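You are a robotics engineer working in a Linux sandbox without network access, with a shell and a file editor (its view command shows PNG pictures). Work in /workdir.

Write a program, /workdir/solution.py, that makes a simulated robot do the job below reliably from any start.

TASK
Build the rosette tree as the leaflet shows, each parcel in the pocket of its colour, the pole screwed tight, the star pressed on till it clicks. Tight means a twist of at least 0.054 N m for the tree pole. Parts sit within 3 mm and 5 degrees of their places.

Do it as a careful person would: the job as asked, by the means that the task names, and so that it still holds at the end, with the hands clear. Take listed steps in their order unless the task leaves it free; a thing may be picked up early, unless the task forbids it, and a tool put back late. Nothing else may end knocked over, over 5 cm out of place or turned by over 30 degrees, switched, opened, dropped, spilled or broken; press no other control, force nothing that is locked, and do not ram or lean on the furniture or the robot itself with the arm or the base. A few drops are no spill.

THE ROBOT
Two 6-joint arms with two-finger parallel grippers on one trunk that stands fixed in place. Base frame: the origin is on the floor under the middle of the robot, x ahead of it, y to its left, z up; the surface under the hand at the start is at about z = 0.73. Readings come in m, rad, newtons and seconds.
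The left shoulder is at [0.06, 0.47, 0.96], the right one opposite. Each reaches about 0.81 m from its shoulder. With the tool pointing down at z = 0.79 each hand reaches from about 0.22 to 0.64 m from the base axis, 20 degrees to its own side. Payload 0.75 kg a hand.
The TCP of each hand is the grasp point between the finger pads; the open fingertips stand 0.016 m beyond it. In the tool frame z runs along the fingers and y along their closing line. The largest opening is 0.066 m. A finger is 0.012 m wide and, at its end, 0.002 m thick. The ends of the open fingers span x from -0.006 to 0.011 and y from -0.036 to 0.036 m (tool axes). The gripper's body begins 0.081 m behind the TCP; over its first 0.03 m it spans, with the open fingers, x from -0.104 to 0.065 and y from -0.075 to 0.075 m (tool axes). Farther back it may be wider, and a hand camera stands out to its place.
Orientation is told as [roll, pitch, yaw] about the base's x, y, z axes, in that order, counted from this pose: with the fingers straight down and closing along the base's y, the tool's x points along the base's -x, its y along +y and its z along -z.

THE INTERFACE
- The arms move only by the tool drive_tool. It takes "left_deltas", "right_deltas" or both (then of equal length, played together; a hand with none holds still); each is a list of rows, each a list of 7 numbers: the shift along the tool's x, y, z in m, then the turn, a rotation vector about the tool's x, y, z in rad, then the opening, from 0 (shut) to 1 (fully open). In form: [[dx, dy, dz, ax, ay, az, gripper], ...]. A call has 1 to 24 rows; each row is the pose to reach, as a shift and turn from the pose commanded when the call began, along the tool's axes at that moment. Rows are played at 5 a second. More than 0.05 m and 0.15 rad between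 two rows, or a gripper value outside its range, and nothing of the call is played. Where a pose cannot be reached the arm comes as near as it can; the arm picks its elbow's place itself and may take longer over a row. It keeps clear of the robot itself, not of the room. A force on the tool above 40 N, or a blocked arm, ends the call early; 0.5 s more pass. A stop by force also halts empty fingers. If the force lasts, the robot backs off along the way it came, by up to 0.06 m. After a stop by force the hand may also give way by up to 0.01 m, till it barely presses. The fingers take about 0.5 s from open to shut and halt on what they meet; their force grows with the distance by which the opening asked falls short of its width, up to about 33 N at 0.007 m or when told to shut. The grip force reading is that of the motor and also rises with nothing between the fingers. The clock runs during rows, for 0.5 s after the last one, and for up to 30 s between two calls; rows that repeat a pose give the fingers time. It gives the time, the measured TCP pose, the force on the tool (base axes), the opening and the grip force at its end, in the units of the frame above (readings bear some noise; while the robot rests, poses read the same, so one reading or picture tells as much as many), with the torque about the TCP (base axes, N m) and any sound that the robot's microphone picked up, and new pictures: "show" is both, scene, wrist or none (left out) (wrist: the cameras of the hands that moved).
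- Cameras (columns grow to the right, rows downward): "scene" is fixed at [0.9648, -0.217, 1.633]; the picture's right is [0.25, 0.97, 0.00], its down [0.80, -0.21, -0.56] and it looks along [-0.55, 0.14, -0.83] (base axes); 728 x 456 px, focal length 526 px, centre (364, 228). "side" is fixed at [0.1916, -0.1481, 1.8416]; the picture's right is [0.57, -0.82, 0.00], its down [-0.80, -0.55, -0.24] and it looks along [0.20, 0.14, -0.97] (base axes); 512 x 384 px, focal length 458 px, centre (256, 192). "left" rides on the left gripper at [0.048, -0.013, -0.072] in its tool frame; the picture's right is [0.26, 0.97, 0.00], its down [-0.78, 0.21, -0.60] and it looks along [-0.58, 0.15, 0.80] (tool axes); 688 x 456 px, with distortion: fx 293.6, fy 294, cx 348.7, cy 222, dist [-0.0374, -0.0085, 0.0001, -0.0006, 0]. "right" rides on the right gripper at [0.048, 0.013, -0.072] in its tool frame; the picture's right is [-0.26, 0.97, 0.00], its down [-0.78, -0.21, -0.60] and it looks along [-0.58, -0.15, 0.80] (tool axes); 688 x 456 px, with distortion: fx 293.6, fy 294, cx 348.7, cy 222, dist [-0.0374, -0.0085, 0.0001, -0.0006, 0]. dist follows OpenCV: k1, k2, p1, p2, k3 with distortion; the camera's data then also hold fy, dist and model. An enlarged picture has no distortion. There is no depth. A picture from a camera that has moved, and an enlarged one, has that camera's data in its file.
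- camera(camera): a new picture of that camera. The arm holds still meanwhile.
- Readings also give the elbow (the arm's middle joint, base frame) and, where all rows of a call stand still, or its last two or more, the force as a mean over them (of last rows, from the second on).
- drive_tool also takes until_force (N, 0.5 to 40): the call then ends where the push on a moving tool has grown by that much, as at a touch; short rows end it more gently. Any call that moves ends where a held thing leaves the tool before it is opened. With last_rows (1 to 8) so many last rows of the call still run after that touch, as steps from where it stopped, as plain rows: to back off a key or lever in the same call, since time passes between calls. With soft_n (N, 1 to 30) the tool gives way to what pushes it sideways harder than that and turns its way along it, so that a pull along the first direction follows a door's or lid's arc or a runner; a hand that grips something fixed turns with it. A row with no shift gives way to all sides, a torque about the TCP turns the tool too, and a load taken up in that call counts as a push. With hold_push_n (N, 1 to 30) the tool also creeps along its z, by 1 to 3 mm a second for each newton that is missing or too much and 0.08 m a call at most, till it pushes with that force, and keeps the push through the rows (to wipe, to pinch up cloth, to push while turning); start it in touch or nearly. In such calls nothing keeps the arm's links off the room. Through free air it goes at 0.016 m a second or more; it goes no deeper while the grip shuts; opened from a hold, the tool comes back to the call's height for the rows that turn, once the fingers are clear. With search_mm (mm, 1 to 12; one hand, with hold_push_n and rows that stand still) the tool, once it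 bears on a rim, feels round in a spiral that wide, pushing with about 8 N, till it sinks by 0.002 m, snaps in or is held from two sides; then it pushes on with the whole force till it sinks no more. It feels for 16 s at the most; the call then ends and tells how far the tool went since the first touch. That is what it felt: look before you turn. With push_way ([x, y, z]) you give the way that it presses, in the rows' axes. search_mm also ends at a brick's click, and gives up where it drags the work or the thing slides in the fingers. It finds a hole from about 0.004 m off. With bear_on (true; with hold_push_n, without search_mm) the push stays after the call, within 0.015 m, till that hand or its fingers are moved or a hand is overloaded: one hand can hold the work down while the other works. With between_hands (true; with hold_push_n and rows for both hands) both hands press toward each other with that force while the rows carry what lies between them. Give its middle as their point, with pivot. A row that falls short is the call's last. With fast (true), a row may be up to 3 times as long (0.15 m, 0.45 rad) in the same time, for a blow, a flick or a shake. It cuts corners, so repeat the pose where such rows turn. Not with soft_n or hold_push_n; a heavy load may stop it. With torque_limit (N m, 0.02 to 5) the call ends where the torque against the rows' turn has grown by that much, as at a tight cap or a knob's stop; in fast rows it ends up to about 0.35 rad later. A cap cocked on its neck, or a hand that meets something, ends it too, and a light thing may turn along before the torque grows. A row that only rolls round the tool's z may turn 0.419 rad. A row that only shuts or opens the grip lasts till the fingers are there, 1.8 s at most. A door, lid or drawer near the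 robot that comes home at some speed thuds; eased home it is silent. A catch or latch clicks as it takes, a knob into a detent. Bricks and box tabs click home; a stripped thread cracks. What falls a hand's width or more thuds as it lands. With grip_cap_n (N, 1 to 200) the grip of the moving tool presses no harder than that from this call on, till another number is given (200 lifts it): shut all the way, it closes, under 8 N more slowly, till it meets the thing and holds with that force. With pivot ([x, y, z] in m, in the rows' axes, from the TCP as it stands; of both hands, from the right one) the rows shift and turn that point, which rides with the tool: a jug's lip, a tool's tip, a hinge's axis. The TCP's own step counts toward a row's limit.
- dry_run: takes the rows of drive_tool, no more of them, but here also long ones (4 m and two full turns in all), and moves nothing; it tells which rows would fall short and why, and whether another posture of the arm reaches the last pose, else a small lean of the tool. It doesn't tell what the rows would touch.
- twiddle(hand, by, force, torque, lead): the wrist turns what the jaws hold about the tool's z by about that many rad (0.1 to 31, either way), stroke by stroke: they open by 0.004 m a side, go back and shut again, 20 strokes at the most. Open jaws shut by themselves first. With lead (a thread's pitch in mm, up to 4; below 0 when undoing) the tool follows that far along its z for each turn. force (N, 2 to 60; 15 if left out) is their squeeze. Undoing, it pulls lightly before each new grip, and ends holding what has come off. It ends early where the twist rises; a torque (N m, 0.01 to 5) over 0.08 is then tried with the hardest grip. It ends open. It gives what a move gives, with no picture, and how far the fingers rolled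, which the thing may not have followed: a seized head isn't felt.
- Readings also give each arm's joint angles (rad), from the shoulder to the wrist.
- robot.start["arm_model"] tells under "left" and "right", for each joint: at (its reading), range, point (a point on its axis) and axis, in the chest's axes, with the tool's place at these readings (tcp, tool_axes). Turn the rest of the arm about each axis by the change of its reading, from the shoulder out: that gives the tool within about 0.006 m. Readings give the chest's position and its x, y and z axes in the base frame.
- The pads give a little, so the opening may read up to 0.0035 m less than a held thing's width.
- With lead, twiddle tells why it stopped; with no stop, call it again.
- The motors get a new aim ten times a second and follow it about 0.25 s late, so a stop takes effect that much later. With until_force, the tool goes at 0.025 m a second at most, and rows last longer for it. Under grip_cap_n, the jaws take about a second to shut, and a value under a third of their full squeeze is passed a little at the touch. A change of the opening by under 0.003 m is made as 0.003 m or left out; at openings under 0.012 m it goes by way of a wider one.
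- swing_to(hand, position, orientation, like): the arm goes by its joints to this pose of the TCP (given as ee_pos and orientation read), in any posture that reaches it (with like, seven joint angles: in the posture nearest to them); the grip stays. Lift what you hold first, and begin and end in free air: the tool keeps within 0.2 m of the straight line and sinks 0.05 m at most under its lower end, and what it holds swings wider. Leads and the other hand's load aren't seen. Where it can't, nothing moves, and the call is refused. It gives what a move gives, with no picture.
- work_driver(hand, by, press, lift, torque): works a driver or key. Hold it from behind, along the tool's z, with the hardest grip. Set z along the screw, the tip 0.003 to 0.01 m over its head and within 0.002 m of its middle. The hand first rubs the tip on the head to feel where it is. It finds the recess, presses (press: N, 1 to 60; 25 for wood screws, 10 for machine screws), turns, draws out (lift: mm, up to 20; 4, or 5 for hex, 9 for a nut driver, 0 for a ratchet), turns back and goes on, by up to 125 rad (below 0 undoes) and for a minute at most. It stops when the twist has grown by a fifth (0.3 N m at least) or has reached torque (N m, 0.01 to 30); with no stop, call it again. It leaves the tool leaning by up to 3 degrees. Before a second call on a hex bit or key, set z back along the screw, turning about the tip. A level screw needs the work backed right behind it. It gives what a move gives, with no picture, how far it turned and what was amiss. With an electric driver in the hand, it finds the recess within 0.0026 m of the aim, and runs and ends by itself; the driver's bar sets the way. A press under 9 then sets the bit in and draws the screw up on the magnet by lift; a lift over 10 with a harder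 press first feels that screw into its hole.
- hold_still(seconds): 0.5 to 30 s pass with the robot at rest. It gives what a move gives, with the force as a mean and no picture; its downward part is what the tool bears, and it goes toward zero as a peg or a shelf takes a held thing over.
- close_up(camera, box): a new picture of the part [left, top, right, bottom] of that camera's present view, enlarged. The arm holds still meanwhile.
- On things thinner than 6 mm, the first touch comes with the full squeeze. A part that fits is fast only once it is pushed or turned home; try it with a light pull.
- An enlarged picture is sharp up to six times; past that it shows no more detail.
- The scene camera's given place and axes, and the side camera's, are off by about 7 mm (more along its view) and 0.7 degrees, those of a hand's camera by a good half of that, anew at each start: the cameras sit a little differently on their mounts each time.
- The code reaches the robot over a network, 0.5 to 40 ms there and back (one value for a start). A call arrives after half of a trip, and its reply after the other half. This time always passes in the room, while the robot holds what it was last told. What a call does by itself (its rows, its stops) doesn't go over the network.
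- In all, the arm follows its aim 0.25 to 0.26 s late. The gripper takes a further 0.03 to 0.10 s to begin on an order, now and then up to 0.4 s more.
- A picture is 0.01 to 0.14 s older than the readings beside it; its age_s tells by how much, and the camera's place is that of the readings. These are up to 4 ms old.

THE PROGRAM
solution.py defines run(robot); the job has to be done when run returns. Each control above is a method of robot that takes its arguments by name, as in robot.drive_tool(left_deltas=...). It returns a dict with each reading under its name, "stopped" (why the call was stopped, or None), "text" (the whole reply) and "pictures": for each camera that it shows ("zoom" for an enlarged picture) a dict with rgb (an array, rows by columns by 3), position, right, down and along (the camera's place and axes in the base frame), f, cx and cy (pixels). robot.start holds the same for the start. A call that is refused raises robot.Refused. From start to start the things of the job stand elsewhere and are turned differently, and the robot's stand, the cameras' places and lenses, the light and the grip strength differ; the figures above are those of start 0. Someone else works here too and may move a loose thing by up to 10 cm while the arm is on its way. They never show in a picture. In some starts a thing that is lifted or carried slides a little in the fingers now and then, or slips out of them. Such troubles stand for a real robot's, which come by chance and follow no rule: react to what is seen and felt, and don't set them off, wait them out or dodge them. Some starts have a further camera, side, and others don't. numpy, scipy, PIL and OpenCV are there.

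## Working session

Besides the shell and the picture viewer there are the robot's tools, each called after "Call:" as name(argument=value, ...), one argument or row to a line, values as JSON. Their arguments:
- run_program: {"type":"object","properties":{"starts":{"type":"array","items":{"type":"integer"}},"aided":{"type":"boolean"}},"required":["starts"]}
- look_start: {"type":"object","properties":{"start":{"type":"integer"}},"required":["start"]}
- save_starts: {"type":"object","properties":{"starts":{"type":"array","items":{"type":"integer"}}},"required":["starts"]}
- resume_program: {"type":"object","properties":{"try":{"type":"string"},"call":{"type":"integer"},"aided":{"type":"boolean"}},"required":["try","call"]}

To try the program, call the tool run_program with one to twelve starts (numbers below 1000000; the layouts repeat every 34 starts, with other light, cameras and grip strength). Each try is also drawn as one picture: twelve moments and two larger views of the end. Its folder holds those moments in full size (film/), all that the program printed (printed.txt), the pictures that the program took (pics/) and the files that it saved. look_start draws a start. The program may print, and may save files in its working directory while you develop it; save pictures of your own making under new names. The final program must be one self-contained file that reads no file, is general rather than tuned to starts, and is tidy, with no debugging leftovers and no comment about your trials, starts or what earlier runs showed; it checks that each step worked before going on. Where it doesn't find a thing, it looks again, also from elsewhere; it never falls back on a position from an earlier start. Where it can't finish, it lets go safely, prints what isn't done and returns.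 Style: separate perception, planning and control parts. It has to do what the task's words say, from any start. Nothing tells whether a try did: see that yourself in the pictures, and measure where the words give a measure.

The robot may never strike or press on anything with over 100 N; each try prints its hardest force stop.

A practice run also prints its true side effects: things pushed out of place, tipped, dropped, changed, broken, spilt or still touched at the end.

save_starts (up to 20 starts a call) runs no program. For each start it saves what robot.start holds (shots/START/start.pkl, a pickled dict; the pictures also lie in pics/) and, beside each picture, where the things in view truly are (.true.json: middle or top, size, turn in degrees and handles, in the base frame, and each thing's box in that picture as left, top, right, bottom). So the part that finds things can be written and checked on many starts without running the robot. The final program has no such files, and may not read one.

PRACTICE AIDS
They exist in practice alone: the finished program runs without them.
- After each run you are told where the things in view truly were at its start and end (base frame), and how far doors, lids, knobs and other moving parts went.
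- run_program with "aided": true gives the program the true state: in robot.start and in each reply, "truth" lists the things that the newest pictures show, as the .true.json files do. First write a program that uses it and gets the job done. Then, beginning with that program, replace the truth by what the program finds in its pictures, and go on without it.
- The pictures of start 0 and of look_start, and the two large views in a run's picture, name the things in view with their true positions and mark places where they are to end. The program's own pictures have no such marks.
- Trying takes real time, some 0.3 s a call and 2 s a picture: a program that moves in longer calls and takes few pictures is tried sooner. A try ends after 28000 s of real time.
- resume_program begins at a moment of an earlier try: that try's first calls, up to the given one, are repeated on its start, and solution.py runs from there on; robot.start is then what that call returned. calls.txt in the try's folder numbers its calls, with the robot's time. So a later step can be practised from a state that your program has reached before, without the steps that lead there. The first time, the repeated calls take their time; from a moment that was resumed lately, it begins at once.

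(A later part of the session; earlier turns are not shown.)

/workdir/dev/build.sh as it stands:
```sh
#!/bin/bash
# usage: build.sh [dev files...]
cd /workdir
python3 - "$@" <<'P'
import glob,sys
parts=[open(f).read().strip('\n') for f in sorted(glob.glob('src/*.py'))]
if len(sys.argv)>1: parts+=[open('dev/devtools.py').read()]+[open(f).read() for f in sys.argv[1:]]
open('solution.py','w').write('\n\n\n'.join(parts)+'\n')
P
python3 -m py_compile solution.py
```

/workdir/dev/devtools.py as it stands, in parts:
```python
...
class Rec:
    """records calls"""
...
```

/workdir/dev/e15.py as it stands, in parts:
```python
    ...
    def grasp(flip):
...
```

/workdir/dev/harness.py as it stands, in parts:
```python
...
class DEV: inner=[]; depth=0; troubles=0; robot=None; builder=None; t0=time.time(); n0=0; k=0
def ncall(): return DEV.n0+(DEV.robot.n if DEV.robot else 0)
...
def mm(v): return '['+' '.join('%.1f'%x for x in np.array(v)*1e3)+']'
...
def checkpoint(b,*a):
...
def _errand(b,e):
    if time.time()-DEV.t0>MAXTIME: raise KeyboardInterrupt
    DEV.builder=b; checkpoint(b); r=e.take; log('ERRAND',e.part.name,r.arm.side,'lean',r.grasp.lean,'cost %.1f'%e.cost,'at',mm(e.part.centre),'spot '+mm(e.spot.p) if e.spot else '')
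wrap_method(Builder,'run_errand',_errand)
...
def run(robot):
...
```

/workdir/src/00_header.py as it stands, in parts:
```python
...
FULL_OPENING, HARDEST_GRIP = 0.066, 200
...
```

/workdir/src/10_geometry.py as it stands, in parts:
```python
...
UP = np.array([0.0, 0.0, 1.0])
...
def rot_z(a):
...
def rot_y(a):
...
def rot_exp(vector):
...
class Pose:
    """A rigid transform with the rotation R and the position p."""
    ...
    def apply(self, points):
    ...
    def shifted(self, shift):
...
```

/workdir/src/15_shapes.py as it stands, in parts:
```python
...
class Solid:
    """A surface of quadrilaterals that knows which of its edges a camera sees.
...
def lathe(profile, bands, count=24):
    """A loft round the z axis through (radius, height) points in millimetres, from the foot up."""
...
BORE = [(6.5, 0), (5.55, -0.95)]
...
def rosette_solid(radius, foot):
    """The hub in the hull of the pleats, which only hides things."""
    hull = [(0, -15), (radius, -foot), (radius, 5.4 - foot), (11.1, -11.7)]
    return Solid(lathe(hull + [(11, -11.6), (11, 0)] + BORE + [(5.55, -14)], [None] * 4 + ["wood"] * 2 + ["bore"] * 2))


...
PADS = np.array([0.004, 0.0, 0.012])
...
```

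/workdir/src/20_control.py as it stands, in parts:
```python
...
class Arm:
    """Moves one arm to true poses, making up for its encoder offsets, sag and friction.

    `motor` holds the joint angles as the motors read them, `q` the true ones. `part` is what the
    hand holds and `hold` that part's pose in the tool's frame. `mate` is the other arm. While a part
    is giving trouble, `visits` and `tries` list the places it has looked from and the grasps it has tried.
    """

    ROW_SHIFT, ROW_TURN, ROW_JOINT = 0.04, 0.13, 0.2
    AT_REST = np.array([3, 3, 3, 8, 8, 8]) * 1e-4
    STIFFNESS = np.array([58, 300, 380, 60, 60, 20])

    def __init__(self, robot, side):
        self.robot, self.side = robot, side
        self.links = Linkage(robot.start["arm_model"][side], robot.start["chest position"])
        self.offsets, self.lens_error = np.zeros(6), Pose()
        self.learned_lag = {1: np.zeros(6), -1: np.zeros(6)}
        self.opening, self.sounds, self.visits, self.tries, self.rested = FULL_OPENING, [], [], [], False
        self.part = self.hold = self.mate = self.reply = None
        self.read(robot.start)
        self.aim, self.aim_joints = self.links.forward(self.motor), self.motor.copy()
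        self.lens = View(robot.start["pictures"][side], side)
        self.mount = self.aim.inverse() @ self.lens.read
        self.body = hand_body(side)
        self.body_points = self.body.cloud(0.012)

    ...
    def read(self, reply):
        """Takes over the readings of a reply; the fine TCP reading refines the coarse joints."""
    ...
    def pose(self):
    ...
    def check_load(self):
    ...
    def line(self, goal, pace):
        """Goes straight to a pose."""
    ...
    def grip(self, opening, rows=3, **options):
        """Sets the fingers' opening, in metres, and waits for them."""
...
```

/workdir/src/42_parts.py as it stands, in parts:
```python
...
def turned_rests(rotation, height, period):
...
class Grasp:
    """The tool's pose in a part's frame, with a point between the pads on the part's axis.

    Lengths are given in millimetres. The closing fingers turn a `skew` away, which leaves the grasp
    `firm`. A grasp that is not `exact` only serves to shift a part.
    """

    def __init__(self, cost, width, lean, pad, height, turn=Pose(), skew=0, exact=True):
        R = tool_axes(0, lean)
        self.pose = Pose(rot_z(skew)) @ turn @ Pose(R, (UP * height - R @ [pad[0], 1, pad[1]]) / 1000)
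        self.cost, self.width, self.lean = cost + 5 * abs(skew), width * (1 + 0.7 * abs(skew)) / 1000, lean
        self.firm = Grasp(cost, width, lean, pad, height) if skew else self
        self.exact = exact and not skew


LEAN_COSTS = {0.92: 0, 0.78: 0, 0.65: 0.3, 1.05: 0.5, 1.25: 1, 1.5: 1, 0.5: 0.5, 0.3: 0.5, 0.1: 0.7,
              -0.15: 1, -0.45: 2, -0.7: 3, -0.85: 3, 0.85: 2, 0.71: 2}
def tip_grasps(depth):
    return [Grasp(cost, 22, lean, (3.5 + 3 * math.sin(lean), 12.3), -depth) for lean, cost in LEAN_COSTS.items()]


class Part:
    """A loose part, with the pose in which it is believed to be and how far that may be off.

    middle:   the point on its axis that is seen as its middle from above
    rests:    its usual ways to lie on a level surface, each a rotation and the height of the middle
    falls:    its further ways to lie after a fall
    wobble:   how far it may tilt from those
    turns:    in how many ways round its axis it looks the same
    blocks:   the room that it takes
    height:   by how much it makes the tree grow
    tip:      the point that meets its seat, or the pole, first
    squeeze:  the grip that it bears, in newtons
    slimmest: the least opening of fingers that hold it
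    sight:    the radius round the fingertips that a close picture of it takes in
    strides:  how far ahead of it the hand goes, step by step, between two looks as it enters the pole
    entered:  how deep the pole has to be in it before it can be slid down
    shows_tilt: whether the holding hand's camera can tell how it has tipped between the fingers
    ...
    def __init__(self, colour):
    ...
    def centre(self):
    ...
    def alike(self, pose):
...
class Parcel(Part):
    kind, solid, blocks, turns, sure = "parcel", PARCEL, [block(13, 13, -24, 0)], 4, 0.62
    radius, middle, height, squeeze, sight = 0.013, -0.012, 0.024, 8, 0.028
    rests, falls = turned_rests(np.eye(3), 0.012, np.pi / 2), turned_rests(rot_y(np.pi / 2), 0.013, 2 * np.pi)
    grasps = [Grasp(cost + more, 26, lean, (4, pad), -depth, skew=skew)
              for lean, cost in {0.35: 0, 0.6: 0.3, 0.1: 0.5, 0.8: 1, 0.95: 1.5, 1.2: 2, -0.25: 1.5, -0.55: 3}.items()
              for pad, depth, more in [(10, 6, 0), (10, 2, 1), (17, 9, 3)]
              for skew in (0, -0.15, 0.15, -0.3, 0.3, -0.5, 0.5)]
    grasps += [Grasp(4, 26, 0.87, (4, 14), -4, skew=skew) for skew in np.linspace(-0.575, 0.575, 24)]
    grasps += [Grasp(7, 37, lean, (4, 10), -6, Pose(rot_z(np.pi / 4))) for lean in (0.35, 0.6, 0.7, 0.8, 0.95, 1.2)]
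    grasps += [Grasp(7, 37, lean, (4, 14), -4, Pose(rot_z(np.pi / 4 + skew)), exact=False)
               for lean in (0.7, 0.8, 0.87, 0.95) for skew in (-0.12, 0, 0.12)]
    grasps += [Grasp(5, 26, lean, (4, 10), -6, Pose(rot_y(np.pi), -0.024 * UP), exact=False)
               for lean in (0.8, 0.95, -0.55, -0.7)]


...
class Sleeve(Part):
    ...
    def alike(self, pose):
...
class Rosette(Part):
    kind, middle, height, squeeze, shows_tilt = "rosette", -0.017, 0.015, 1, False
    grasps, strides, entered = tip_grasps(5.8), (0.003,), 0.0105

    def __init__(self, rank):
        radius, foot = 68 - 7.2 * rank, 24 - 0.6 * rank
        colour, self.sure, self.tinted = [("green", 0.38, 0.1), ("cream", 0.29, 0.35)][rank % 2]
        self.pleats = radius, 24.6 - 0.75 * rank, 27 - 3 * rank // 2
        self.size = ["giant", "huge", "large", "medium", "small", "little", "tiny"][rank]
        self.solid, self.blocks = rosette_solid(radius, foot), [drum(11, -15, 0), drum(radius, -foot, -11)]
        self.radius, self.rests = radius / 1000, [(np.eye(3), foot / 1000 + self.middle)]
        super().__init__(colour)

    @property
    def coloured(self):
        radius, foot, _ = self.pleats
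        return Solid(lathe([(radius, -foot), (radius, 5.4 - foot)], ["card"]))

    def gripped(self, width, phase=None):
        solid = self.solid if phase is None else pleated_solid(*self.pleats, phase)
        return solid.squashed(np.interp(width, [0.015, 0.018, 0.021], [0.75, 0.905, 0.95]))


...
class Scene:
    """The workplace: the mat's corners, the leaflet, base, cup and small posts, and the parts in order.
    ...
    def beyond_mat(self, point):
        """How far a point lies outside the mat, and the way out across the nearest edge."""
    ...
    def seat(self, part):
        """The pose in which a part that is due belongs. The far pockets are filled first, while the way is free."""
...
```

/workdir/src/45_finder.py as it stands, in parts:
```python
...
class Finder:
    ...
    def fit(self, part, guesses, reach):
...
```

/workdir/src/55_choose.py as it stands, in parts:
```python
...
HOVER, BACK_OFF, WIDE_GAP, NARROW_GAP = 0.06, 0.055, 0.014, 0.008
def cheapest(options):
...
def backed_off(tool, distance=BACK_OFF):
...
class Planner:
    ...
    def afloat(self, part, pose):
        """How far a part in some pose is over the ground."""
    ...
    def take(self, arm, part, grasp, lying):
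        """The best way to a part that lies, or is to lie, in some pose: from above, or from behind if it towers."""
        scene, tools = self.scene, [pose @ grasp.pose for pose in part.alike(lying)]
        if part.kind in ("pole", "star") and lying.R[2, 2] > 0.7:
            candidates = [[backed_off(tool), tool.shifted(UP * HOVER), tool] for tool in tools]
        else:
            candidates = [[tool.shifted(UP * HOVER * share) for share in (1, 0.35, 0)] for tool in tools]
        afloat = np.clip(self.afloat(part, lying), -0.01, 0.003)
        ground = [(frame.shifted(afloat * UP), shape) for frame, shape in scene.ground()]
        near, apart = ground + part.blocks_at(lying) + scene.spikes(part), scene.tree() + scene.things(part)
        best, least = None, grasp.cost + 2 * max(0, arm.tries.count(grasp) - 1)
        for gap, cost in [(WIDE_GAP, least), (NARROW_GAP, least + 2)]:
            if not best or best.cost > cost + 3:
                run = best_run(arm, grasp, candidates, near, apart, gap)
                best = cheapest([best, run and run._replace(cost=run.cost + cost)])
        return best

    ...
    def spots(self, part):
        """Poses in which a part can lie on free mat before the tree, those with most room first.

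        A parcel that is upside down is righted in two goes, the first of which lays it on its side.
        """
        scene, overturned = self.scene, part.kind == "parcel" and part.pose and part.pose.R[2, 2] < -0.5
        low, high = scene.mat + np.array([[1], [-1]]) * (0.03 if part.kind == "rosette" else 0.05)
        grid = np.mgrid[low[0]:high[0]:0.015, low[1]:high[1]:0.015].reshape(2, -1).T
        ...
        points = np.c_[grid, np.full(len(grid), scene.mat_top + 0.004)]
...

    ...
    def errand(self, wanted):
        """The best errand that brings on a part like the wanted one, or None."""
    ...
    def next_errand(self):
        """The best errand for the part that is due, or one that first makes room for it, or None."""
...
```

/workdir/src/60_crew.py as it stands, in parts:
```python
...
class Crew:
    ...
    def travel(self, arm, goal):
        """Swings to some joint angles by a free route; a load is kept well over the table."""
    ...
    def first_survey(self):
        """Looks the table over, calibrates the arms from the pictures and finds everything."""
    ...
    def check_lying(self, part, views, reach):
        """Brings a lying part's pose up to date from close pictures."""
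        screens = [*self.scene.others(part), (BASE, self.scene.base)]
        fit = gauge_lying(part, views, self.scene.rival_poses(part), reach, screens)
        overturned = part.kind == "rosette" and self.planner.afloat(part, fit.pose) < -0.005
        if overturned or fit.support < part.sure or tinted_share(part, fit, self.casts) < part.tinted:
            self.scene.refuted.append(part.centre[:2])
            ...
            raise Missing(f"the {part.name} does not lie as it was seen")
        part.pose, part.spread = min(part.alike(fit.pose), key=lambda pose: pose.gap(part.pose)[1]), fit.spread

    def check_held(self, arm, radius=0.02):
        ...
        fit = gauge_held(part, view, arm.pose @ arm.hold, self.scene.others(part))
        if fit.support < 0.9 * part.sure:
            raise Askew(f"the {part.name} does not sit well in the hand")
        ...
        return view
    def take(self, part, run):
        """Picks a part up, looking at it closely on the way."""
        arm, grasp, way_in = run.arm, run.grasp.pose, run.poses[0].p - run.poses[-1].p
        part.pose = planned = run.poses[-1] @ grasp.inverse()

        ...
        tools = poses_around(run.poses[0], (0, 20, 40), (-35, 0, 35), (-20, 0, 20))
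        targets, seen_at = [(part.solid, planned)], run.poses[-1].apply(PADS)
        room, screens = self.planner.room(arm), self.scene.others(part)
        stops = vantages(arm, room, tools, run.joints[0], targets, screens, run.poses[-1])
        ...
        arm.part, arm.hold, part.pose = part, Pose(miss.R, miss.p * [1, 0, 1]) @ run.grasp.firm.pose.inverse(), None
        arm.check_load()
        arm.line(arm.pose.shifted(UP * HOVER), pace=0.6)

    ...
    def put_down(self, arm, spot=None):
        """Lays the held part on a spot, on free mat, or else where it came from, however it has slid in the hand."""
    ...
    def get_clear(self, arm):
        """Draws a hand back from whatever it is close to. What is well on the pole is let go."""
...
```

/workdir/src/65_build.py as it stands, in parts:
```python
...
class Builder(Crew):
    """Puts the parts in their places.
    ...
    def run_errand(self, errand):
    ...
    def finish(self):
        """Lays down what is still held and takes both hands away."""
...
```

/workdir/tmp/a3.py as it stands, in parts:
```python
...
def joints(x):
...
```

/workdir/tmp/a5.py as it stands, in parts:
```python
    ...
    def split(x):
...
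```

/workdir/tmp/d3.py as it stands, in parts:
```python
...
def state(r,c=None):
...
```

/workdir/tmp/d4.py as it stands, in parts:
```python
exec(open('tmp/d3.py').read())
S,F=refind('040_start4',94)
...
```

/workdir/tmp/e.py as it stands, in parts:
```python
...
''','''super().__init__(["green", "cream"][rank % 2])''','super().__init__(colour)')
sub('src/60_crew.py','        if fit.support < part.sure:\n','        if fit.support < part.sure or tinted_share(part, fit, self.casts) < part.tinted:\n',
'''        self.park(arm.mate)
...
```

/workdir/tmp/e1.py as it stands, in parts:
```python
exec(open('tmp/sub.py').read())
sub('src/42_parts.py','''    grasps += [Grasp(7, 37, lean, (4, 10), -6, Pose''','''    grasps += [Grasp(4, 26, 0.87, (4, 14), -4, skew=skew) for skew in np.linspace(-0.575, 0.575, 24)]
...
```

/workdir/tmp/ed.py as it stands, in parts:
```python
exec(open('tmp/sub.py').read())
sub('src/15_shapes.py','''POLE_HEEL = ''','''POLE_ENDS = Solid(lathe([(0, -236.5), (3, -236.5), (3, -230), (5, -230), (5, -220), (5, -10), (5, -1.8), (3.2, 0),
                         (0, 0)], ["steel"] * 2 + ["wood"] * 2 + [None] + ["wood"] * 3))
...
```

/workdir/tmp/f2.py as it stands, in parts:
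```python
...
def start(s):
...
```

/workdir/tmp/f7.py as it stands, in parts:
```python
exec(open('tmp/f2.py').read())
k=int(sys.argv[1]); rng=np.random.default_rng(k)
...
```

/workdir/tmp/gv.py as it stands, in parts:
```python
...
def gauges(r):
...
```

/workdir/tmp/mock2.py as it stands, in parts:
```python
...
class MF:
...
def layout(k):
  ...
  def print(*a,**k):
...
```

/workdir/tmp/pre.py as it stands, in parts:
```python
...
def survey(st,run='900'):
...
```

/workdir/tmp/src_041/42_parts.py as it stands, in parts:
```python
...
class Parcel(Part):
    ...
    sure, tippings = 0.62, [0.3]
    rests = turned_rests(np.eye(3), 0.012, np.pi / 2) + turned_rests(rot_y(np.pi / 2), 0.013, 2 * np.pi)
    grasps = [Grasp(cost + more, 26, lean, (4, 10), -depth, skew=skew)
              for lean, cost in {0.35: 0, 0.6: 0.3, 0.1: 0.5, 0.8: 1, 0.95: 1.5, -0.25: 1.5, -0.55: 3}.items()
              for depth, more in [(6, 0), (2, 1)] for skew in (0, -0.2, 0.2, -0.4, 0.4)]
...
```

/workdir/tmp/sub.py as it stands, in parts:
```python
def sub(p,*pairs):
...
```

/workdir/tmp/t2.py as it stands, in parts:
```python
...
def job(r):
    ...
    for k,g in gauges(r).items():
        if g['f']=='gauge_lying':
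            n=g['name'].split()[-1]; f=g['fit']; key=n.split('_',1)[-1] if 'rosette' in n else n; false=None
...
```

```bash
cd /workdir && cat tmp/gv.py; grep -n "close_up" runs/066_start365/calls.txt | tail -20 | cut -c1-150; ls -la tmp/a.png tmp/b.png; cat tmp/m_a.txt; sed -n 1,60p src/30_views.py
```

```text
exec(open('tmp/pre.py').read()); exec(open('dev/harness.py').read())
def rundir(r): return sorted(glob.glob('runs/*'))[-1] if r=='last' else f'runs/{r}' if '_' in str(r) else glob.glob(f'runs/{int(r):03d}_*')[0]
def gauges(r):
    out={}
    with open(rundir(r)+'/gauges.pkl','rb') as f:
        while True:
            try: g=pickle.load(f); out[g['k']]=g
            except EOFError: return out
def thumb(fit,k,label,size=300,crop=True):
    im=draw(fit,k,crop,size); im=(255*(im/255.)**0.7).astype(np.uint8); cv2.putText(im,label,(3,12),0,0.4,(0,255,255)); return im
if sys.argv[0].endswith('gv.py'):
    # usage: gv.py run cols size ks...
    G=gauges(sys.argv[1]); ims=[]
    ks=[k for a in sys.argv[4:] for k in (range(int(a.split('-')[0]),int(a.split('-')[-1])+1) if a[0].isdigit() else [k for k in G if a in G[k]['name']]) if k in G]
    for k in ks:
        f=G[k]['fit']
        for j in range(len(f.views)): ims.append(thumb(f,j,G[k]['name'].replace('check_','')+' %.2f'%f.support,int(sys.argv[3]),not os.environ.get('FULL')))
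    grid(ims,int(sys.argv[2]))
2399:2399 2985.4 s close_up
2403:2403 2989.6 s close_up
2407:2407 2994.3 s close_up
2411:2411 3002.6 s close_up
2415:2415 3006.9 s close_up
2502:2502 3113.9 s close_up
2507:2507 3119.5 s close_up
2512:2512 3128.6 s close_up
2515:2515 3132.2 s close_up
2608:2608 3246.4 s close_up
2612:2612 3251.3 s close_up
2617:2617 3256.9 s close_up
2622:2622 3266.1 s close_up
2626:2626 3270.5 s close_up
2731:2731 3390.6 s close_up
2738:2738 3401.5 s close_up
2743:2743 3407.0 s close_up
2747:2747 3415.2 s close_up
2750:2750 3418.8 s close_up
2855:2855 3541.8 s close_up
-rw-r--r-- 1 agent agent  821434 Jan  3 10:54 tmp/a.png
-rw-r--r-- 1 agent agent 1271767 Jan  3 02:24 tmp/b.png
# =============================================================================================
# Perception: pictures and self-calibration
# =============================================================================================

class View:
    """A picture with its camera; `read` is the camera's pose as told, `pose` the true one."""

    def __init__(self, picture, side):
        self.side = side
        self.rgb = np.ascontiguousarray(picture["rgb"])
        f = picture["f"]
        self.K = np.array([[f, 0, picture["cx"]], [0, picture.get("fy", f), picture["cy"]], [0, 0, 1.0]])
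        self.dist = np.array(picture.get("dist", np.zeros(5)), float)
        axes = np.array([picture["right"], picture["down"], picture["along"]]).T
        self.read = self.pose = Pose(Rotation.from_matrix(axes).as_matrix(), picture["position"])
        self.size = self.rgb.shape[1::-1]
        self.screens = []

    def moved(self, change):
        """The same picture with a corrected camera pose; what screens the camera rides along."""
        view = copy.copy(self)
        view.pose, view.screens = change @ self.pose, [(solid, change @ pose) for solid, pose in self.screens]
        return view

    def blurred(self, sigma):
        return self.blurred_to(max(-1, round(2 * math.log2(sigma))))

    @functools.lru_cache(8)
    def blurred_to(self, half_octaves):
        return cv2.GaussianBlur(self.rgb.astype(np.float32), (0, 0), 2 ** (half_octaves / 2))

    def project(self, points):
        """Pixels of world points; those behind or far beside the camera land outside."""
        local = (np.asarray(points) - self.pose.p) @ self.pose.R
        xy = local[..., :2] / np.maximum(local[..., 2:], 1e-4)
        r2 = np.minimum((xy ** 2).sum(-1, keepdims=True), 3.0)
        xy = xy * (1 + r2 * (self.dist[0] + r2 * self.dist[1]))
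        return xy * [self.K[0, 0], self.K[1, 1]] + self.K[:2, 2]

    def normalised(self, pixels):
        pixels = np.asarray(pixels, float).reshape(-1, 1, 2)
        return cv2.undistortPointsIter(pixels, self.K, self.dist, None, None, (3, 20, 1e-9))[:, 0]

    def inside(self, pixels, border=0):
        return ((pixels >= border) & (pixels <= np.array(self.size) - 1 - border)).all(-1)


def find_features(view, sift):
    """SIFT features away from the black fingers: normalised places and descriptors."""
    grey = cv2.cvtColor(view.rgb, cv2.COLOR_RGB2GRAY)
    bright = np.percentile(grey, 80)
    dark = (cv2.GaussianBlur(view.rgb.max(2), (0, 0), 1.5) < 0.33 * bright).astype(np.uint8)
    dark = cv2.dilate(cv2.morphologyEx(dark, cv2.MORPH_OPEN, np.ones((15, 15))), np.ones((17, 17)))
    keys, descriptors = sift.detectAndCompute(cv2.convertScaleAbs(grey, alpha=140 / bright), 1 - dark)
    return view.normalised([k.pt for k in keys]), np.sqrt(descriptors / descriptors.sum(1, keepdims=True))


def match_features(first, second):
    """Index pairs of features that look alike and agree on one relative pose."""
    distance = np.sqrt(np.maximum(2 - 2 * first[1] @ second[1].T, 0))
```

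View /workdir/tmp/a.png

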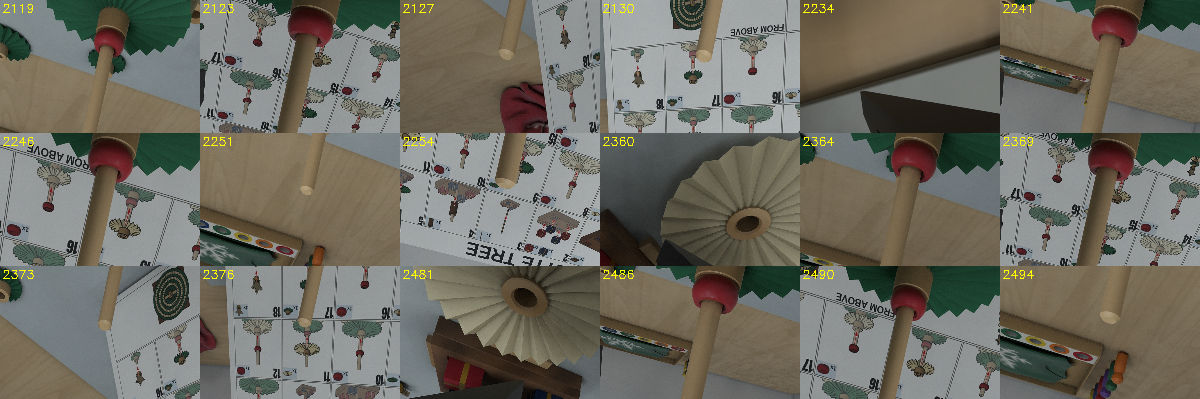

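```bash
cd /workdir && ls runs/066_start365/pics | grep -E "^(2360|2481)"; python3 -c "
import cv2,numpy as np,glob
d='runs/066_start365/'
a=cv2.imread(glob.glob(d+'pics/2360*.png')[0]); b=cv2.imread(glob.glob(d+'pics/2481*.png')[0])
f=cv2.imread(d+'film.png')[600:]
top=np.hstack([a,b]); top=cv2.resize(top,(1280,int(top.shape[0]*1280/top.shape[1])))
im=np.vstack([top,f]); cv2.imwrite('tmp/b.png',(255*(im/255.)**0.7).astype(np.uint8))"; cat tmp/pre.py; cat runs/066_start365/pics/2360*.json
```

```text
2360_zoom.json
2360_zoom.png
2481_zoom.json
2481_zoom.png
import glob
for f in sorted(glob.glob('/workdir/src/*.py')): exec(open(f).read())
exec(open('/workdir/dev/devtools.py').read())
exec(open('/workdir/dev/plot.py').read())
import json
class FakeRobot:
    def __init__(s,i): s.start=pickle.load(open(f'/workdir/shots/{i}/start.pkl','rb'))
def ortho(v,origin,ex,ey,xr,yr,s=4000,step=0.01,gain=1.0,grid_on=True):
    xs=np.arange(xr[0],xr[1],1/s); ys=np.arange(yr[0],yr[1],1/s)
    P=np.array(origin)+xs[None,:,None]*np.array(ex)+ys[:,None,None]*np.array(ey)
    px=v.project(P).astype(np.float32)
    im=cv2.remap(v.rgb[...,::-1],px[...,0],px[...,1],cv2.INTER_CUBIC)
    if gain!=1: im=(255*(im/255.)**(1/gain)).astype(np.uint8)
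    im=np.ascontiguousarray(im)
    if grid_on:
        ov=im.copy()
        for x in np.arange(np.ceil(xr[0]/step),xr[1]/step):
            c=int(round((x*step-xr[0])*s)); cv2.line(ov,(c,0),(c,im.shape[0]),(0,255,255) if x else (0,0,255),1)
        for y in np.arange(np.ceil(yr[0]/step),yr[1]/step):
            c=int(round((y*step-yr[0])*s)); cv2.line(ov,(0,c),(im.shape[1],c),(0,255,255) if y else (0,0,255),1)
        im=cv2.addWeighted(im,0.65,ov,0.35,0)
        for x in np.arange(np.ceil(xr[0]/step),xr[1]/step): cv2.putText(im,'%g'%round(x*step*1e3,1),(int((x*step-xr[0])*s)-8,10),0,0.35,(255,255,255))
        for y in np.arange(np.ceil(yr[0]/step),yr[1]/step): cv2.putText(im,'%g'%round(y*step*1e3,1),(0,int((y*step-yr[0])*s)+3),0,0.35,(255,255,255))
    return im
def tri(vs,pxs):
    A=np.zeros((3,3)); b=np.zeros(3)
    for v,p in zip(vs,pxs):
        r=v.rays([p])[0]; M=np.eye(3)-np.outer(r,r); A+=M; b+=M@v.pose.p
    X=np.linalg.solve(A,b); return X,[np.linalg.norm(v.project(X)-p).round(1) for v,p in zip(vs,pxs)]
def circ(v,pxs,z):
    P=v.onto_level(pxs,z)[:,:2]; s=np.linalg.lstsq(np.c_[2*P,np.ones(len(P))],(P**2).sum(1),rcond=None)[0]
    return s[:2],2e3*np.sqrt(s[2]+s[:2]@s[:2])
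def draw(fit,k=0,crop=True,size=460,col=(0,255,255),im=None):
    v=fit.views[k]; e=Edges(fit.solid,fit.pose,v,fit.spacing,fit.screens[k]); im=np.ascontiguousarray(v.rgb[...,::-1])
    lo,hi=(np.maximum(e.pixels.min(0)-25,0).astype(int),np.minimum(e.pixels.max(0)+25,v.size).astype(int)) if crop and len(e.pixels) else (np.zeros(2,int),np.array(v.size))
    s=size/max(hi-lo); im=cv2.resize(im[lo[1]:hi[1],lo[0]:hi[0]],None,fx=s,fy=s,interpolation=cv2.INTER_CUBIC)
    for p in (e.pixels-lo+0.5)*s-0.5: cv2.circle(im,tuple((p*16).astype(int).tolist()),12,col,-1,cv2.LINE_AA,4)
    return np.ascontiguousarray(im[::-1,::-1])
def tell(n,f): 
    C=np.sqrt(np.diag(np.linalg.inv(f.information))) if hasattr(f,'information') else np.zeros(6)
    print(n,(f.pose.p*1e3).round(2),'tilt',np.degrees(f.pose.R[:2,2]).round(2),'sup %.2f sc %.2f'%(f.support,f.score),'sd',(C[:3]*1e3).round(2),np.degrees(C[3:]).round(1))
def big_set(st):
    fn=f'/workdir/tmp/big{st}.pkl'
    if os.path.exists(fn): return load_views(fn)
    run=f'/workdir/runs/004_start{st}'
    L=pickle.load(open(run+'/log.pkl','rb')); fs=[f for f in sorted(glob.glob(run+'/pics/*.png')) if not f.split('/')[-1].startswith('000')]
    arms={s:Arm(FakeRobot(st),s) for s in('left','right')}; views=[]
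    for r,f in zip([r for r in L if r['tag']=='pic'],fs):
        v=View(dict(r['pic'],rgb=cv2.imread(f)[...,::-1]),r['cam']); v.motor=arms[v.side].links.from_readings(r['q']); v.width=0.066; views.append(v)
    pts,m=calibrate(arms,views[::2])
    for v in views: v.pose=arms[v.side].true_camera(v); v.tool=arms[v.side].links.forward(v.motor+arms[v.side].offsets)
    save_views(fn,views,pts=pts,cal={s:np.r_[a.offsets,a.lens_error.p,rot_log(a.lens_error.R)] for s,a in arms.items()}); return load_views(fn)
def solve_dims(make,x0,groups,reach=0.0008,sp=0.001,S=[.01,.01,.01,.1,.1,.1],rounds=4,free=None):
    """groups: list of (views, pose). Gauss-Newton on the dimensions with a pose per group."""
    x=np.array(x0,float); poses=[p for _,p in groups]; free=range(len(x)) if free is None else free
    for it in range(rounds):
        solid=make(*x); H=np.eye(len(x))*1.0; g=np.zeros(len(x)); alts=[make(*(x+0.01*np.eye(len(x))[k])) for k in range(len(x))]
        for gi,(vs,_) in enumerate(groups):
            f=Fit(solid,vs,poses[gi],S,sp).refine((2*reach,reach,reach)); poses[gi]=f.pose; Js=[];ms=[];ws=[]
            for e in f.edges():
                off,st=e.find(reach); v=e.view
                # nearest model edge for each point
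                A,B=[v.project(f.pose.apply(solid.edges[:,k])) for k in(0,1)]; d=B-A
                t=np.clip(((e.pixels[:,None]-A)*d).sum(2)/((d*d).sum(1)+1e-9),0,1); dist=np.linalg.norm(A+t[...,None]*d-e.pixels[:,None],axis=2)
                front=solid.facing(f.pose.inverse().apply(v.pose.p))[solid.sides].sum(1); dist[:,~((front==1)|(solid.sharp&(front==2)))]=1e9
                w=dist.argmin(1); t=t[np.arange(len(w)),w][:,None]
                def px(s): return v.project(f.pose.apply(s.edges[w,0]*(1-t)+s.edges[w,1]*t))
                Jx=np.stack([((px(a)-px(solid))*e.normals).sum(1)/0.01*(k in free) for k,a in enumerate(alts)],1)
                Js.append(np.c_[np.einsum("nij,nj->ni",e.by_pose,e.normals),Jx]/e.scale[:,None]); m=off/e.scale; ms.append(m)
                ws.append(st*e.weights/np.hypot(0.0002,1/e.scale)**2/(1+(m/np.maximum(0.4*reach,0.7/e.scale))**2)**2)
            J=np.concatenate(Js);m=np.concatenate(ms);w=np.concatenate(ws); N=J.T@(w[:,None]*J); b=J.T@(w*m); Ci=np.linalg.inv(N[:6,:6]+f.prior)
            H+=N[6:,6:]-N[6:,:6]@Ci@N[:6,6:]; g+=b[6:]-N[6:,:6]@Ci@b[:6]
        x+=np.linalg.solve(H,g)
    print('dims',x.round(2),'sd',np.sqrt(np.diag(np.linalg.inv(H))).round(2),[(p.p*1e3).round(1) for p in poses]); return x,poses
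def truth(i):
    out={}
    for f in glob.glob(f'/workdir/shots/{i}/pics/*.true.json'):
        for t in json.load(open(f))['things']: out[t['name'],tuple(t['centre'])]=t
    return list(out.values())
def survey(st,run='900'):
    d=load_views(f'/workdir/data/{run}_start{st}/cal.pkl'); A={s:Arm(FakeRobot(st),s) for s in('left','right')}
    for s,a in A.items():
        c=d['cal'][s]; a.offsets=c[:6]; a.lens_error=Pose(rot_exp(c[9:]),c[6:9])
    return A,d['views'],d['pts']
def tracks_of(st,views):
    fn=f'/workdir/tmp/trk{st}.pkl'
    if not os.path.exists(fn): pickle.dump(find_tracks(views),open(fn,'wb'))
    return pickle.load(open(fn,'rb'))
def _rays(self, pixels):
    xy = self.normalised(pixels); return unit(np.c_[xy, np.ones(len(xy))]) @ self.pose.R.T
def _onto(self, pixels, height):
    rays = self.rays(pixels); return self.pose.p + rays * ((height - self.pose.p[2]) / rays[:, 2:])
View.rays=_rays; View.onto_level=_onto
{"position": [0.4519, 0.1373, 0.8692], "right": [0.5829, 0.7826, -0.2186], "down": [0.5821, -0.2145, 0.7843], "along": [0.567, -0.5844, -0.5806], "f": 854.7, "cx": 41.1, "cy": 507.3, "age_s": 0.048}
```

View /workdir/tmp/b.png

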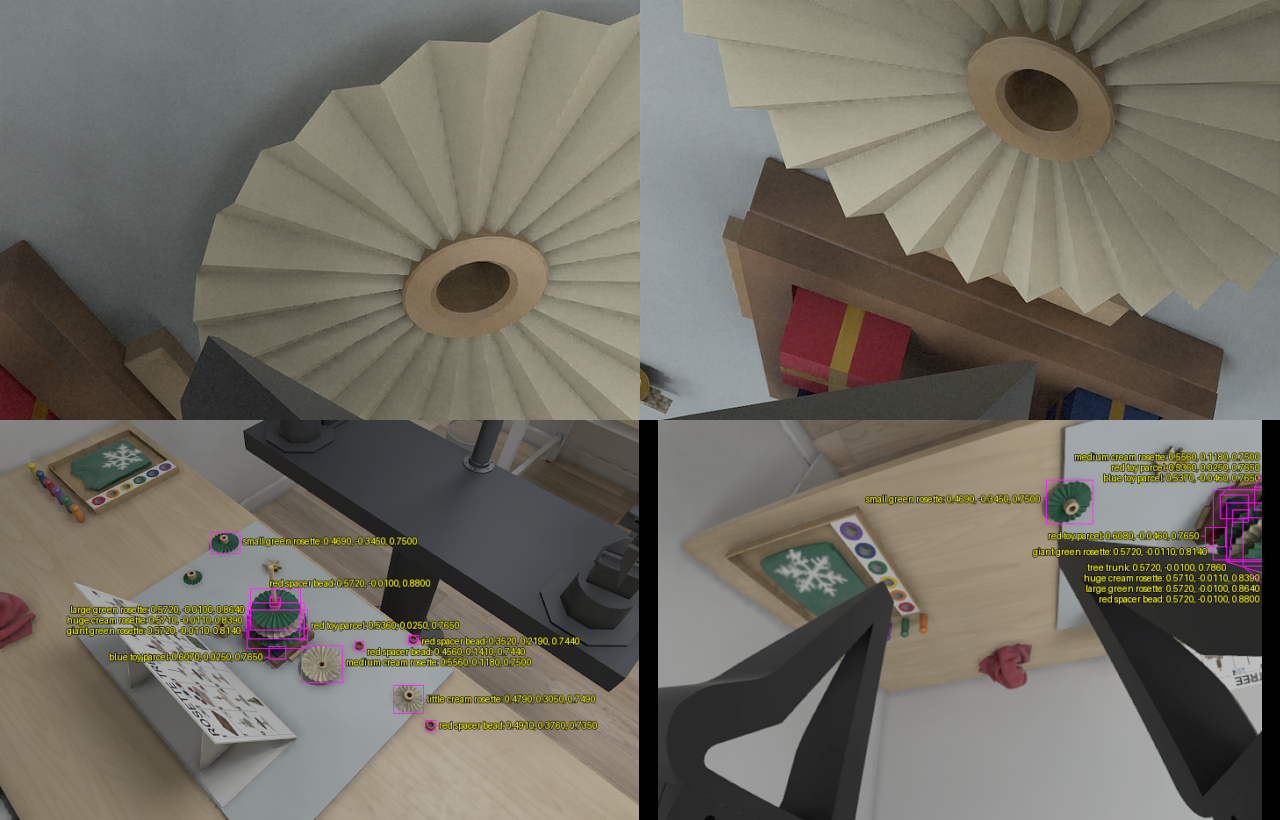

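```bash
cd /workdir && cat tmp/m_a.txt; grep -n "\.lean\|slimmest\|\.falls" src/*.py | cut -c1-170; cat > tmp/af.py <<'EOF'
exec(open('tmp/d3.py').read())
out=collections.defaultdict(list)
for r in sorted(glob.glob('runs/065_*')):
    r=r.split('/')[1]; b=state(r); G=gauges(r); P={p.name.replace(' ','_'):p for p in Scene().parts}
    row=[]
    for g in G.values():
        n=g['name'].split()[-1]
        if g['f']=='gauge_lying' and 'rosette' in n:
            a=b.planner.afloat(P[n],g['fit'].pose)
            if a<0.03: out[n].append(a); row.append(a)
    print(r,mm([min(row),np.median(row),max(row)]))
A=np.concatenate(list(out.values())); print(len(A),mm(np.percentile(A,[0,1,5,25,50,75,95,99,100])))
EOF
time OMP_NUM_THREADS=1 python3 tmp/af.py
```

```text
src/20_control.py:142:        if self.part and self.width < self.part.slimmest:
src/42_parts.py:28:        self.cost, self.width, self.lean = cost + 5 * abs(skew), width * (1 + 0.7 * abs(skew)) / 1000, lean
src/42_parts.py:53:    slimmest: the least opening of fingers that hold it
src/42_parts.py:64:    strides, entered, slimmest, tinted = (0.003, 0.0055, 0.008), 0.0048, 0.013, 0.1
src/42_parts.py:118:    rests, tip, tippings, slimmest = [(np.eye(3), 0.017)], -(POLE_LENGTH + STUD_LENGTH) * UP, [0.04, 0.08], 0.004
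src/42_parts.py:248:        rivals += self.resting_poses(part, part.centre[:2], part.rests + part.falls)
src/45_finder.py:119:        if self.thorough and part.falls and fit.support < part.sure + 0.1:
src/45_finder.py:120:            fit = clearly_better(fit, self.fit(part, list(self.scene.resting_poses(part, xy, part.falls)), 0.008), 0.15)
src/45_finder.py:142:        scene, shape, rotations = self.scene, part.coloured, [R for R, _ in part.rests + part.falls]
src/55_choose.py:146:                        for R, height in (part.falls if overturned else part.rests)[::4])
src/65_build.py:170:            if arm.width < pole.slimmest:
src/65_build.py:212:            squeeze = sum(arm.squeeze for arm in centres if arm.width > pole.slimmest)
065_start205 [-2.7 -0.8 0.1]
065_start209 [-2.4 0.0 0.7]
065_start210 [-3.2 -0.0 1.3]
065_start211 [-2.7 0.4 1.2]
065_start216 [-2.3 0.0 2.4]
065_start217 [-1.9 0.5 1.2]
065_start220 [-3.3 -0.9 0.9]
065_start222 [-1.2 -0.2 0.5]
065_start30 [-0.9 0.5 1.1]
065_start31 [-1.5 0.1 1.5]
065_start32 [-0.5 0.1 1.0]
065_start33 [-1.3 0.2 1.1]
186 [-3.3 -3.0 -1.8 -0.8 -0.0 0.5 1.1 1.6 2.4]
real	0m9.225s
user	0m6.852s
sys	0m2.157s
```

```bash
cd /workdir && cp -r src src_bak_067 && cat > tmp/e2.py <<'EOF'
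exec(open('tmp/sub.py').read())
sub('src/15_shapes.py','''    hull = [(0, -15), (radius, -foot), (radius, 5.4 - foot), (11.1, -11.7)]
    return Solid(lathe(hull + [(11, -11.6), (11, 0)] + BORE + [(5.55, -14)], [None] * 4 + ["wood"] * 2 + ["bore"] * 2))
''','''    lower = [(0, -13.9), (5.55, -13.9), (5.55, -14.05), (6.5, -15), (11, -15), (11, -14.5)]
    hull = [(radius, -foot), (radius, 5.4 - foot), (11.1, -11.7)]
    upper = [(11, -11.6), (11, 0), *BORE, (5.55, -13.5), (0, -13.5)]
    bands = [None] + ["bore"] * 2 + ["wood"] * 2 + [None] * 2
    return Solid(lathe(lower + hull + upper, bands + bands[::-1]))
''')
sub('src/42_parts.py','''    return [Grasp(cost, 22, lean, (3.5 + 3 * math.sin(lean), 12.3), -depth) for lean, cost in LEAN_COSTS.items()]
''','''    return [Grasp(cost, 22, lean, (3.5 + 3 * math.sin(lean), 12.3), -depth) for lean, cost in LEAN_COSTS.items()]


def rim_grasps(radius, foot):
    """Pinches of the rim of a rosette that lies upside down; it swings into line with the fingers as it is lifted."""
    rim, cone = np.array([0, -radius, 2.7 - foot]) / 1000, math.atan2(foot - 16, radius - 11)
    for (slope, cost), roll in itertools.product([(0.67, 0), (0.8, 2), (0.95, 6)], (0, np.pi)):
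        grasp, grasp.firm = (Grasp(cost, 5, 0, (3.5, 6), 0, Pose(rot_exp([np.pi / 2 + angle, 0, 0]) @ rot_z(roll), rim),
                                   exact=False) for angle in (slope, cone))
        yield grasp
''','''    """The tool's pose in a part's frame, with a point between the pads on the part's axis.
''','''    """The tool's pose in a part's frame, with a point between the pads on the part's axis, or on that of `turn`.
''','''        self.cost, self.width, self.lean = cost + 5 * abs(skew), width * (1 + 0.7 * abs(skew)) / 1000, lean
''','''        self.cost, self.width, self.pinch = cost + 5 * abs(skew), width * (1 + 0.7 * abs(skew)) / 1000, width < 6
''','''    wobble:   how far it may tilt from those
''','''    wobble:   how far it may tilt from those
    props:    the ways in which it is set down to right it, if it has been found upside down
''','''    strides, entered, slimmest, tinted = (0.003, 0.0055, 0.008), 0.0048, 0.013, 0.1
''','''    strides, entered, slimmest, tinted, props = (0.003, 0.0055, 0.008), 0.0048, 0.013, 0.1, []
''','''    rests, falls = turned_rests(np.eye(3), 0.012, np.pi / 2), turned_rests(rot_y(np.pi / 2), 0.013, 2 * np.pi)
''','''    rests = turned_rests(np.eye(3), 0.012, np.pi / 2)
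    falls = props = turned_rests(rot_y(np.pi / 2), 0.013, 2 * np.pi)
''','''    grasps, strides, entered = tip_grasps(5.8), (0.003,), 0.0105
''','''    strides, entered = (0.003,), 0.0105
''','''        radius, foot = 68 - 7.2 * rank, 24 - 0.6 * rank
''','''        radius, foot, tilt = 68 - 7.2 * rank, 24 - 0.6 * rank, 0.62 + 0.045 * rank
''','''        super().__init__(colour)

    @property
    def coloured(self):
        radius''','''        self.props = turned_rests(rot_y(tilt), self.radius * math.sin(tilt) + 0.005, 2 * np.pi)
        self.grasps = [*tip_grasps(5.8), *rim_grasps(radius, foot)]
        super().__init__(colour)

    @property
    def coloured(self):
        radius''')
sub('src/55_choose.py','''        """The best way to a part that lies, or is to lie, in some pose: from above, or from behind if it towers."""
        scene, tools = self.scene, [pose @ grasp.pose for pose in part.alike(lying)]
        if part.kind in ("pole", "star") and lying.R[2, 2] > 0.7:''','''        """The best way to a part that lies, or is to lie, in some pose: from above, or from behind where it has to."""
        scene, tools = self.scene, [pose @ grasp.pose for pose in part.alike(lying)]
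        if grasp.pinch or (part.kind in ("pole", "star") and lying.R[2, 2] > 0.7):''','''        A parcel that is upside down is righted in two goes, the first of which lays it on its side.
        """
        scene, overturned = self.scene, part.kind == "parcel" and part.pose and part.pose.R[2, 2] < -0.5
''','''        A parcel that is upside down is first laid on its side; a rosette is stood on its rim, to drop flat from there.
        """
        scene, overturned = self.scene, part.props and part.pose and part.pose.R[2, 2] < -0.5
''','(part.falls if overturned else part.rests)','(part.props if overturned else part.rests)')
sub('src/20_control.py','''        if self.part and self.width < self.part.slimmest:''','''        if self.part and self.width < self.part.slimmest and not self.pinching:''',
'''        self.part = self.hold = self.mate = self.reply = None''','''        self.part = self.hold = self.pinching = self.mate = self.reply = None''',
'''    hand holds and `hold` that part's pose in the tool's frame. `mate` is the other arm. While a part
    is giving trouble, `visits` and `tries` list the places it has looked from and the grasps it has tried.
''','''    hand holds, `hold` that part's pose in the tool's frame and `pinching` whether it is held by a thin rim.
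    `mate` is the other arm. While a part is giving trouble, `visits` and `tries` list the places the arm has
    looked from and the grasps it has tried.
''')
sub('src/60_crew.py','''        """Brings a lying part's pose up to date from close pictures."""
''','''        """Brings a lying part's pose up to date from close pictures.

        A rosette's hub looks alike at both ends, so its height tells which way up it is.
        """
''','''        overturned = part.kind == "rosette" and self.planner.afloat(part, fit.pose) < -0.005
        if overturned or fit.support''','''        if fit.support''','''        part.pose, part.spread = min(part.alike(fit.pose)''','''        if part.kind == "rosette" and self.planner.afloat(part, fit.pose) * fit.pose.R[2, 2] < -0.0042:
            fit.pose = fit.pose @ Pose(rot_y(np.pi), part.tip)
        part.pose, part.spread = min(part.alike(fit.pose)''',
'''        targets, seen_at = [(part.solid, planned)], run.poses[-1].apply(PADS)
''','''        targets, seen_at = [(part.solid, planned)], planned.apply(part.tip) if pinch else run.poses[-1].apply(PADS)
''','''        arm, grasp, way_in = run.arm, run.grasp.pose, run.poses[0].p - run.poses[-1].p
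''','''        arm, grasp, pinch, way_in = run.arm, run.grasp.pose, run.grasp.pinch, run.poses[0].p - run.poses[-1].p
''','''        arm.check_load()
        arm.line(arm.pose.shifted(UP * HOVER), pace=0.6)''','''        arm.pinching = pinch
        arm.check_load()
        arm.line(arm.pose.shifted(UP * HOVER), pace=0.6)''')
sub('dev/harness.py',"'lean',r.grasp.lean","'lean %.2f'%math.acos(-r.poses[-1].R[2,2])")
sub('tmp/f2.py',"g.lean","math.acos(-t.R[2,2])")
EOF
python3 tmp/e2.py && dev/build.sh dev/harness.py && cat > tmp/f8.py <<'EOF'
exec(open('tmp/f2.py').read())
def info(r):
    T=r.poses[-1]; return '%s cost %.1f lean %.2f h %.0f open %.0f q %s'%(r.arm.side,r.cost,math.acos(-T.R[2,2]),np.degrees(math.atan2(T.R[1,2],T.R[0,2])),r.opening*1e3,r.joints[-1].round(1))
for k in map(int,sys.argv[1:]):
  b=start(layout(k)); S=b.scene
  for p in S.parts:
    if p.kind=='rosette':
        old=p.pose; p.pose=Pose(rot_y(np.pi),np.r_[p.centre[:2],S.mat_top-0.01*(S.beyond_mat(p.centre)[0]>0)])
        t=time.process_time(); e=b.planner.next_errand()
        d=e and b.planner.take(e.take.arm,e.part,e.take.grasp.firm,e.spot)
        print(k,p.name,mm(p.centre),'cpu %.0f'%(time.process_time()-t),e and (e.part.name[:5],round(e.cost,1),info(e.take),mm(e.spot.p),info(d)),flush=True)
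    p.pose,p.placed=S.seat(p),True
EOF
OMP_NUM_THREADS=1 timeout 150 python3 tmp/f8.py 25; cat tmp/m_a.txt
```

```text
25 giant green rosette [633.6 254.7 759.1] cpu 1 ('giant', np.float64(5.0), 'left cost 0.2 lean 0.90 h 15 open 19 q [-0.7  0.8  1.6  1.5  0.7 -0.6]', '[371.6 88.9 800.4]', 'left cost 0.1 lean 1.11 h -137 open 19 q [-0.4  1.   1.1 -1.   1.6  0.5]')
25 huge cream rosette [725.8 -314.6 759.1] cpu 1 ('huge ', np.float64(4.9), 'right cost 0.1 lean 0.90 h 45 open 19 q [-0.   1.   1.3  1.4  0.6 -0.3]', '[371.3 121.6 798.0]', 'right cost 0.1 lean 1.15 h 87 open 19 q [ 0.9  0.8  1.6 -1.1 -0.7 -1.2]')
25 large green rosette [545.1 -164.6 759.1] cpu 1 ('large', np.float64(5.0), 'right cost 0.2 lean 0.90 h -30 open 19 q [ 0.9  1.   1.3  2.1 -1.1  0.6]', '[371.0 122.1 794.9]', 'right cost 0.1 lean 1.12 h 87 open 19 q [ 0.9  0.8  1.6 -1.2 -0.6 -1.2]')
25 medium cream rosette [544.4 142.4 759.1] cpu 1 ('mediu', np.float64(4.8), 'left cost 0.1 lean 0.90 h -105 open 19 q [-0.2  1.1  1.  -1.   1.3  0.4]', '[382.3 -92.6 791.3]', 'left cost 0.1 lean 1.09 h -94 open 19 q [-0.8  0.8  1.6  1.4 -0.7  0.3]')
25 small green rosette [472.8 -343.4 759.1] cpu 1 ('small', np.float64(4.5), 'right cost 0.1 lean 0.90 h 30 open 19 q [ 0.1  0.5  2.5 -0.4 -0.8 -1.5]', '[382.6 -311.9 787.0]', 'right cost 0.1 lean 1.20 h 108 open 19 q [-0.2  0.8  1.9  1.   1.5 -0.6]')
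25 little cream rosette [481.1 307.0 759.1] cpu 1 ('littl', np.float64(4.6), 'left cost 0.1 lean 0.90 h -15 open 19 q [-0.4  0.6  2.4 -0.2 -0.7 -1.5]', '[370.1 -108.5 782.3]', 'left cost 0.2 lean 1.07 h -86 open 19 q [-0.9  0.9  1.5  1.2 -0.6  1.2]')
25 tiny green rosette [610.5 -300.7 759.1] cpu 1 ('tiny ', np.float64(4.3), 'right cost 0.1 lean 0.90 h -45 open 19 q [ 0.6  1.   1.2 -1.1  1.1  0.5]', '[383.1 -311.1 777.0]', 'right cost 0.1 lean 1.10 h 92 open 19 q [-0.2  0.7  2.1  1.2  1.2 -0.8]')
The pole is screwed in with about 0.125 N m.
L8 base [522.  -7.] left 0 cpu 106 blup:R22*
```

```bash
cd /workdir && cat > dev/flips.py <<'EOF'
def invert(b,part,rng):
    run=cheapest(b.planner.take(arm,part,g,part.pose) for arm in b.arms.values() for g in part.grasps[4:6])
    if not run or run.cost>12: print('no take',part.name); return
    b.take(part,run); arm=run.arm; here=arm.pose.p
    spots=sorted(itertools.islice(b.planner.spots(part),8),key=lambda s:np.linalg.norm(s.p-here))
    for spot in spots:
        downs=[b.planner.take(arm,part,run.grasp,Pose(rot_z(a)@rot_y(np.pi-t),np.r_[spot.p[:2],b.scene.mat_top+h])) for h,t in ((0.065,0.25),(0.075,0.35)) for a in np.arange(8)*np.pi/4]
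        down=cheapest(downs)
        if down and down.cost<8: break
    else: print('no down'); b.put_down(arm); return
    b.travel(arm,down.joints[0]); arm.line(down.poses[-1],0.6); arm.part=None; arm.grip(0.04); arm.line(backed_off(arm.pose,part.radius+0.015),1.0)
    print('FLIP',part.name,mm(spot.p)); return True
def right(b,todo):
    S=b.scene
    for rnd in range(2):
        b.survey([p for p in todo]); checkpoint(b)
        for part in list(todo):
            for n in range(4):
                if not part.pose: print(part.name,'no pose'); break
                e=b.planner.errand(part)
                if not e: print(part.name,'no errand'); break
                print('#%d'%ncall(),part.name,'up %.2f'%part.pose.R[2,2],'afloat %.1f'%(1e3*b.planner.afloat(part,part.pose)),'pinch' if e.take.grasp.pinch else 'hub')
                try:
                    b.run_errand(e)
                    if b.holder: b.put_down(b.holder)
                    if part.pose.R[2,2]>0: print('  RIGHT'); todo.remove(part); break
                except Trouble as t:
                    print('  trouble',t); b.attempts=0
                    for arm in b.arms.values():
                        with contextlib.suppress(Trouble):
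                            b.get_clear(arm)
                            if arm.part: b.put_down(arm)
        if not todo: break
def run(robot):
    DEV.robot=robot=Rec(robot); b=DEV.builder=Builder(robot); b.first_survey(); S=b.scene
    seed=int(abs(S.base.p[0])*1e6); rng=np.random.default_rng(seed); R=[p for p in S.parts if p.kind=='rosette']
    todo=[]
    for part in [R[k] for k in ((0,3,5) if S.base.p[0]>0.56 else (1,4,6))]:
        try:
            if invert(b,part,rng): todo.append(part)
        except Trouble as t:
            print('trouble',t)
            for arm in b.arms.values():
                with contextlib.suppress(Trouble): b.get_clear(arm); arm.part=None; arm.grip(FULL_OPENING)
        if not part.pose: part.pose=Pose(None,np.r_[b.taken.arm.pose.apply([0,0,part.radius+0.025])[:2],S.mat_top+0.022])
    for p in todo: p.pose=None
    b.todo=todo; checkpoint(b)
    try: right(b,todo)
    except (Exception,KeyboardInterrupt): print(traceback.format_exc()[-900:])
    b.finish(); print('calls',ncall(),'real %.0fs'%(time.time()-DEV.t0))
EOF
dev/build.sh dev/harness.py dev/flips.py
```

```text
(no output)
```

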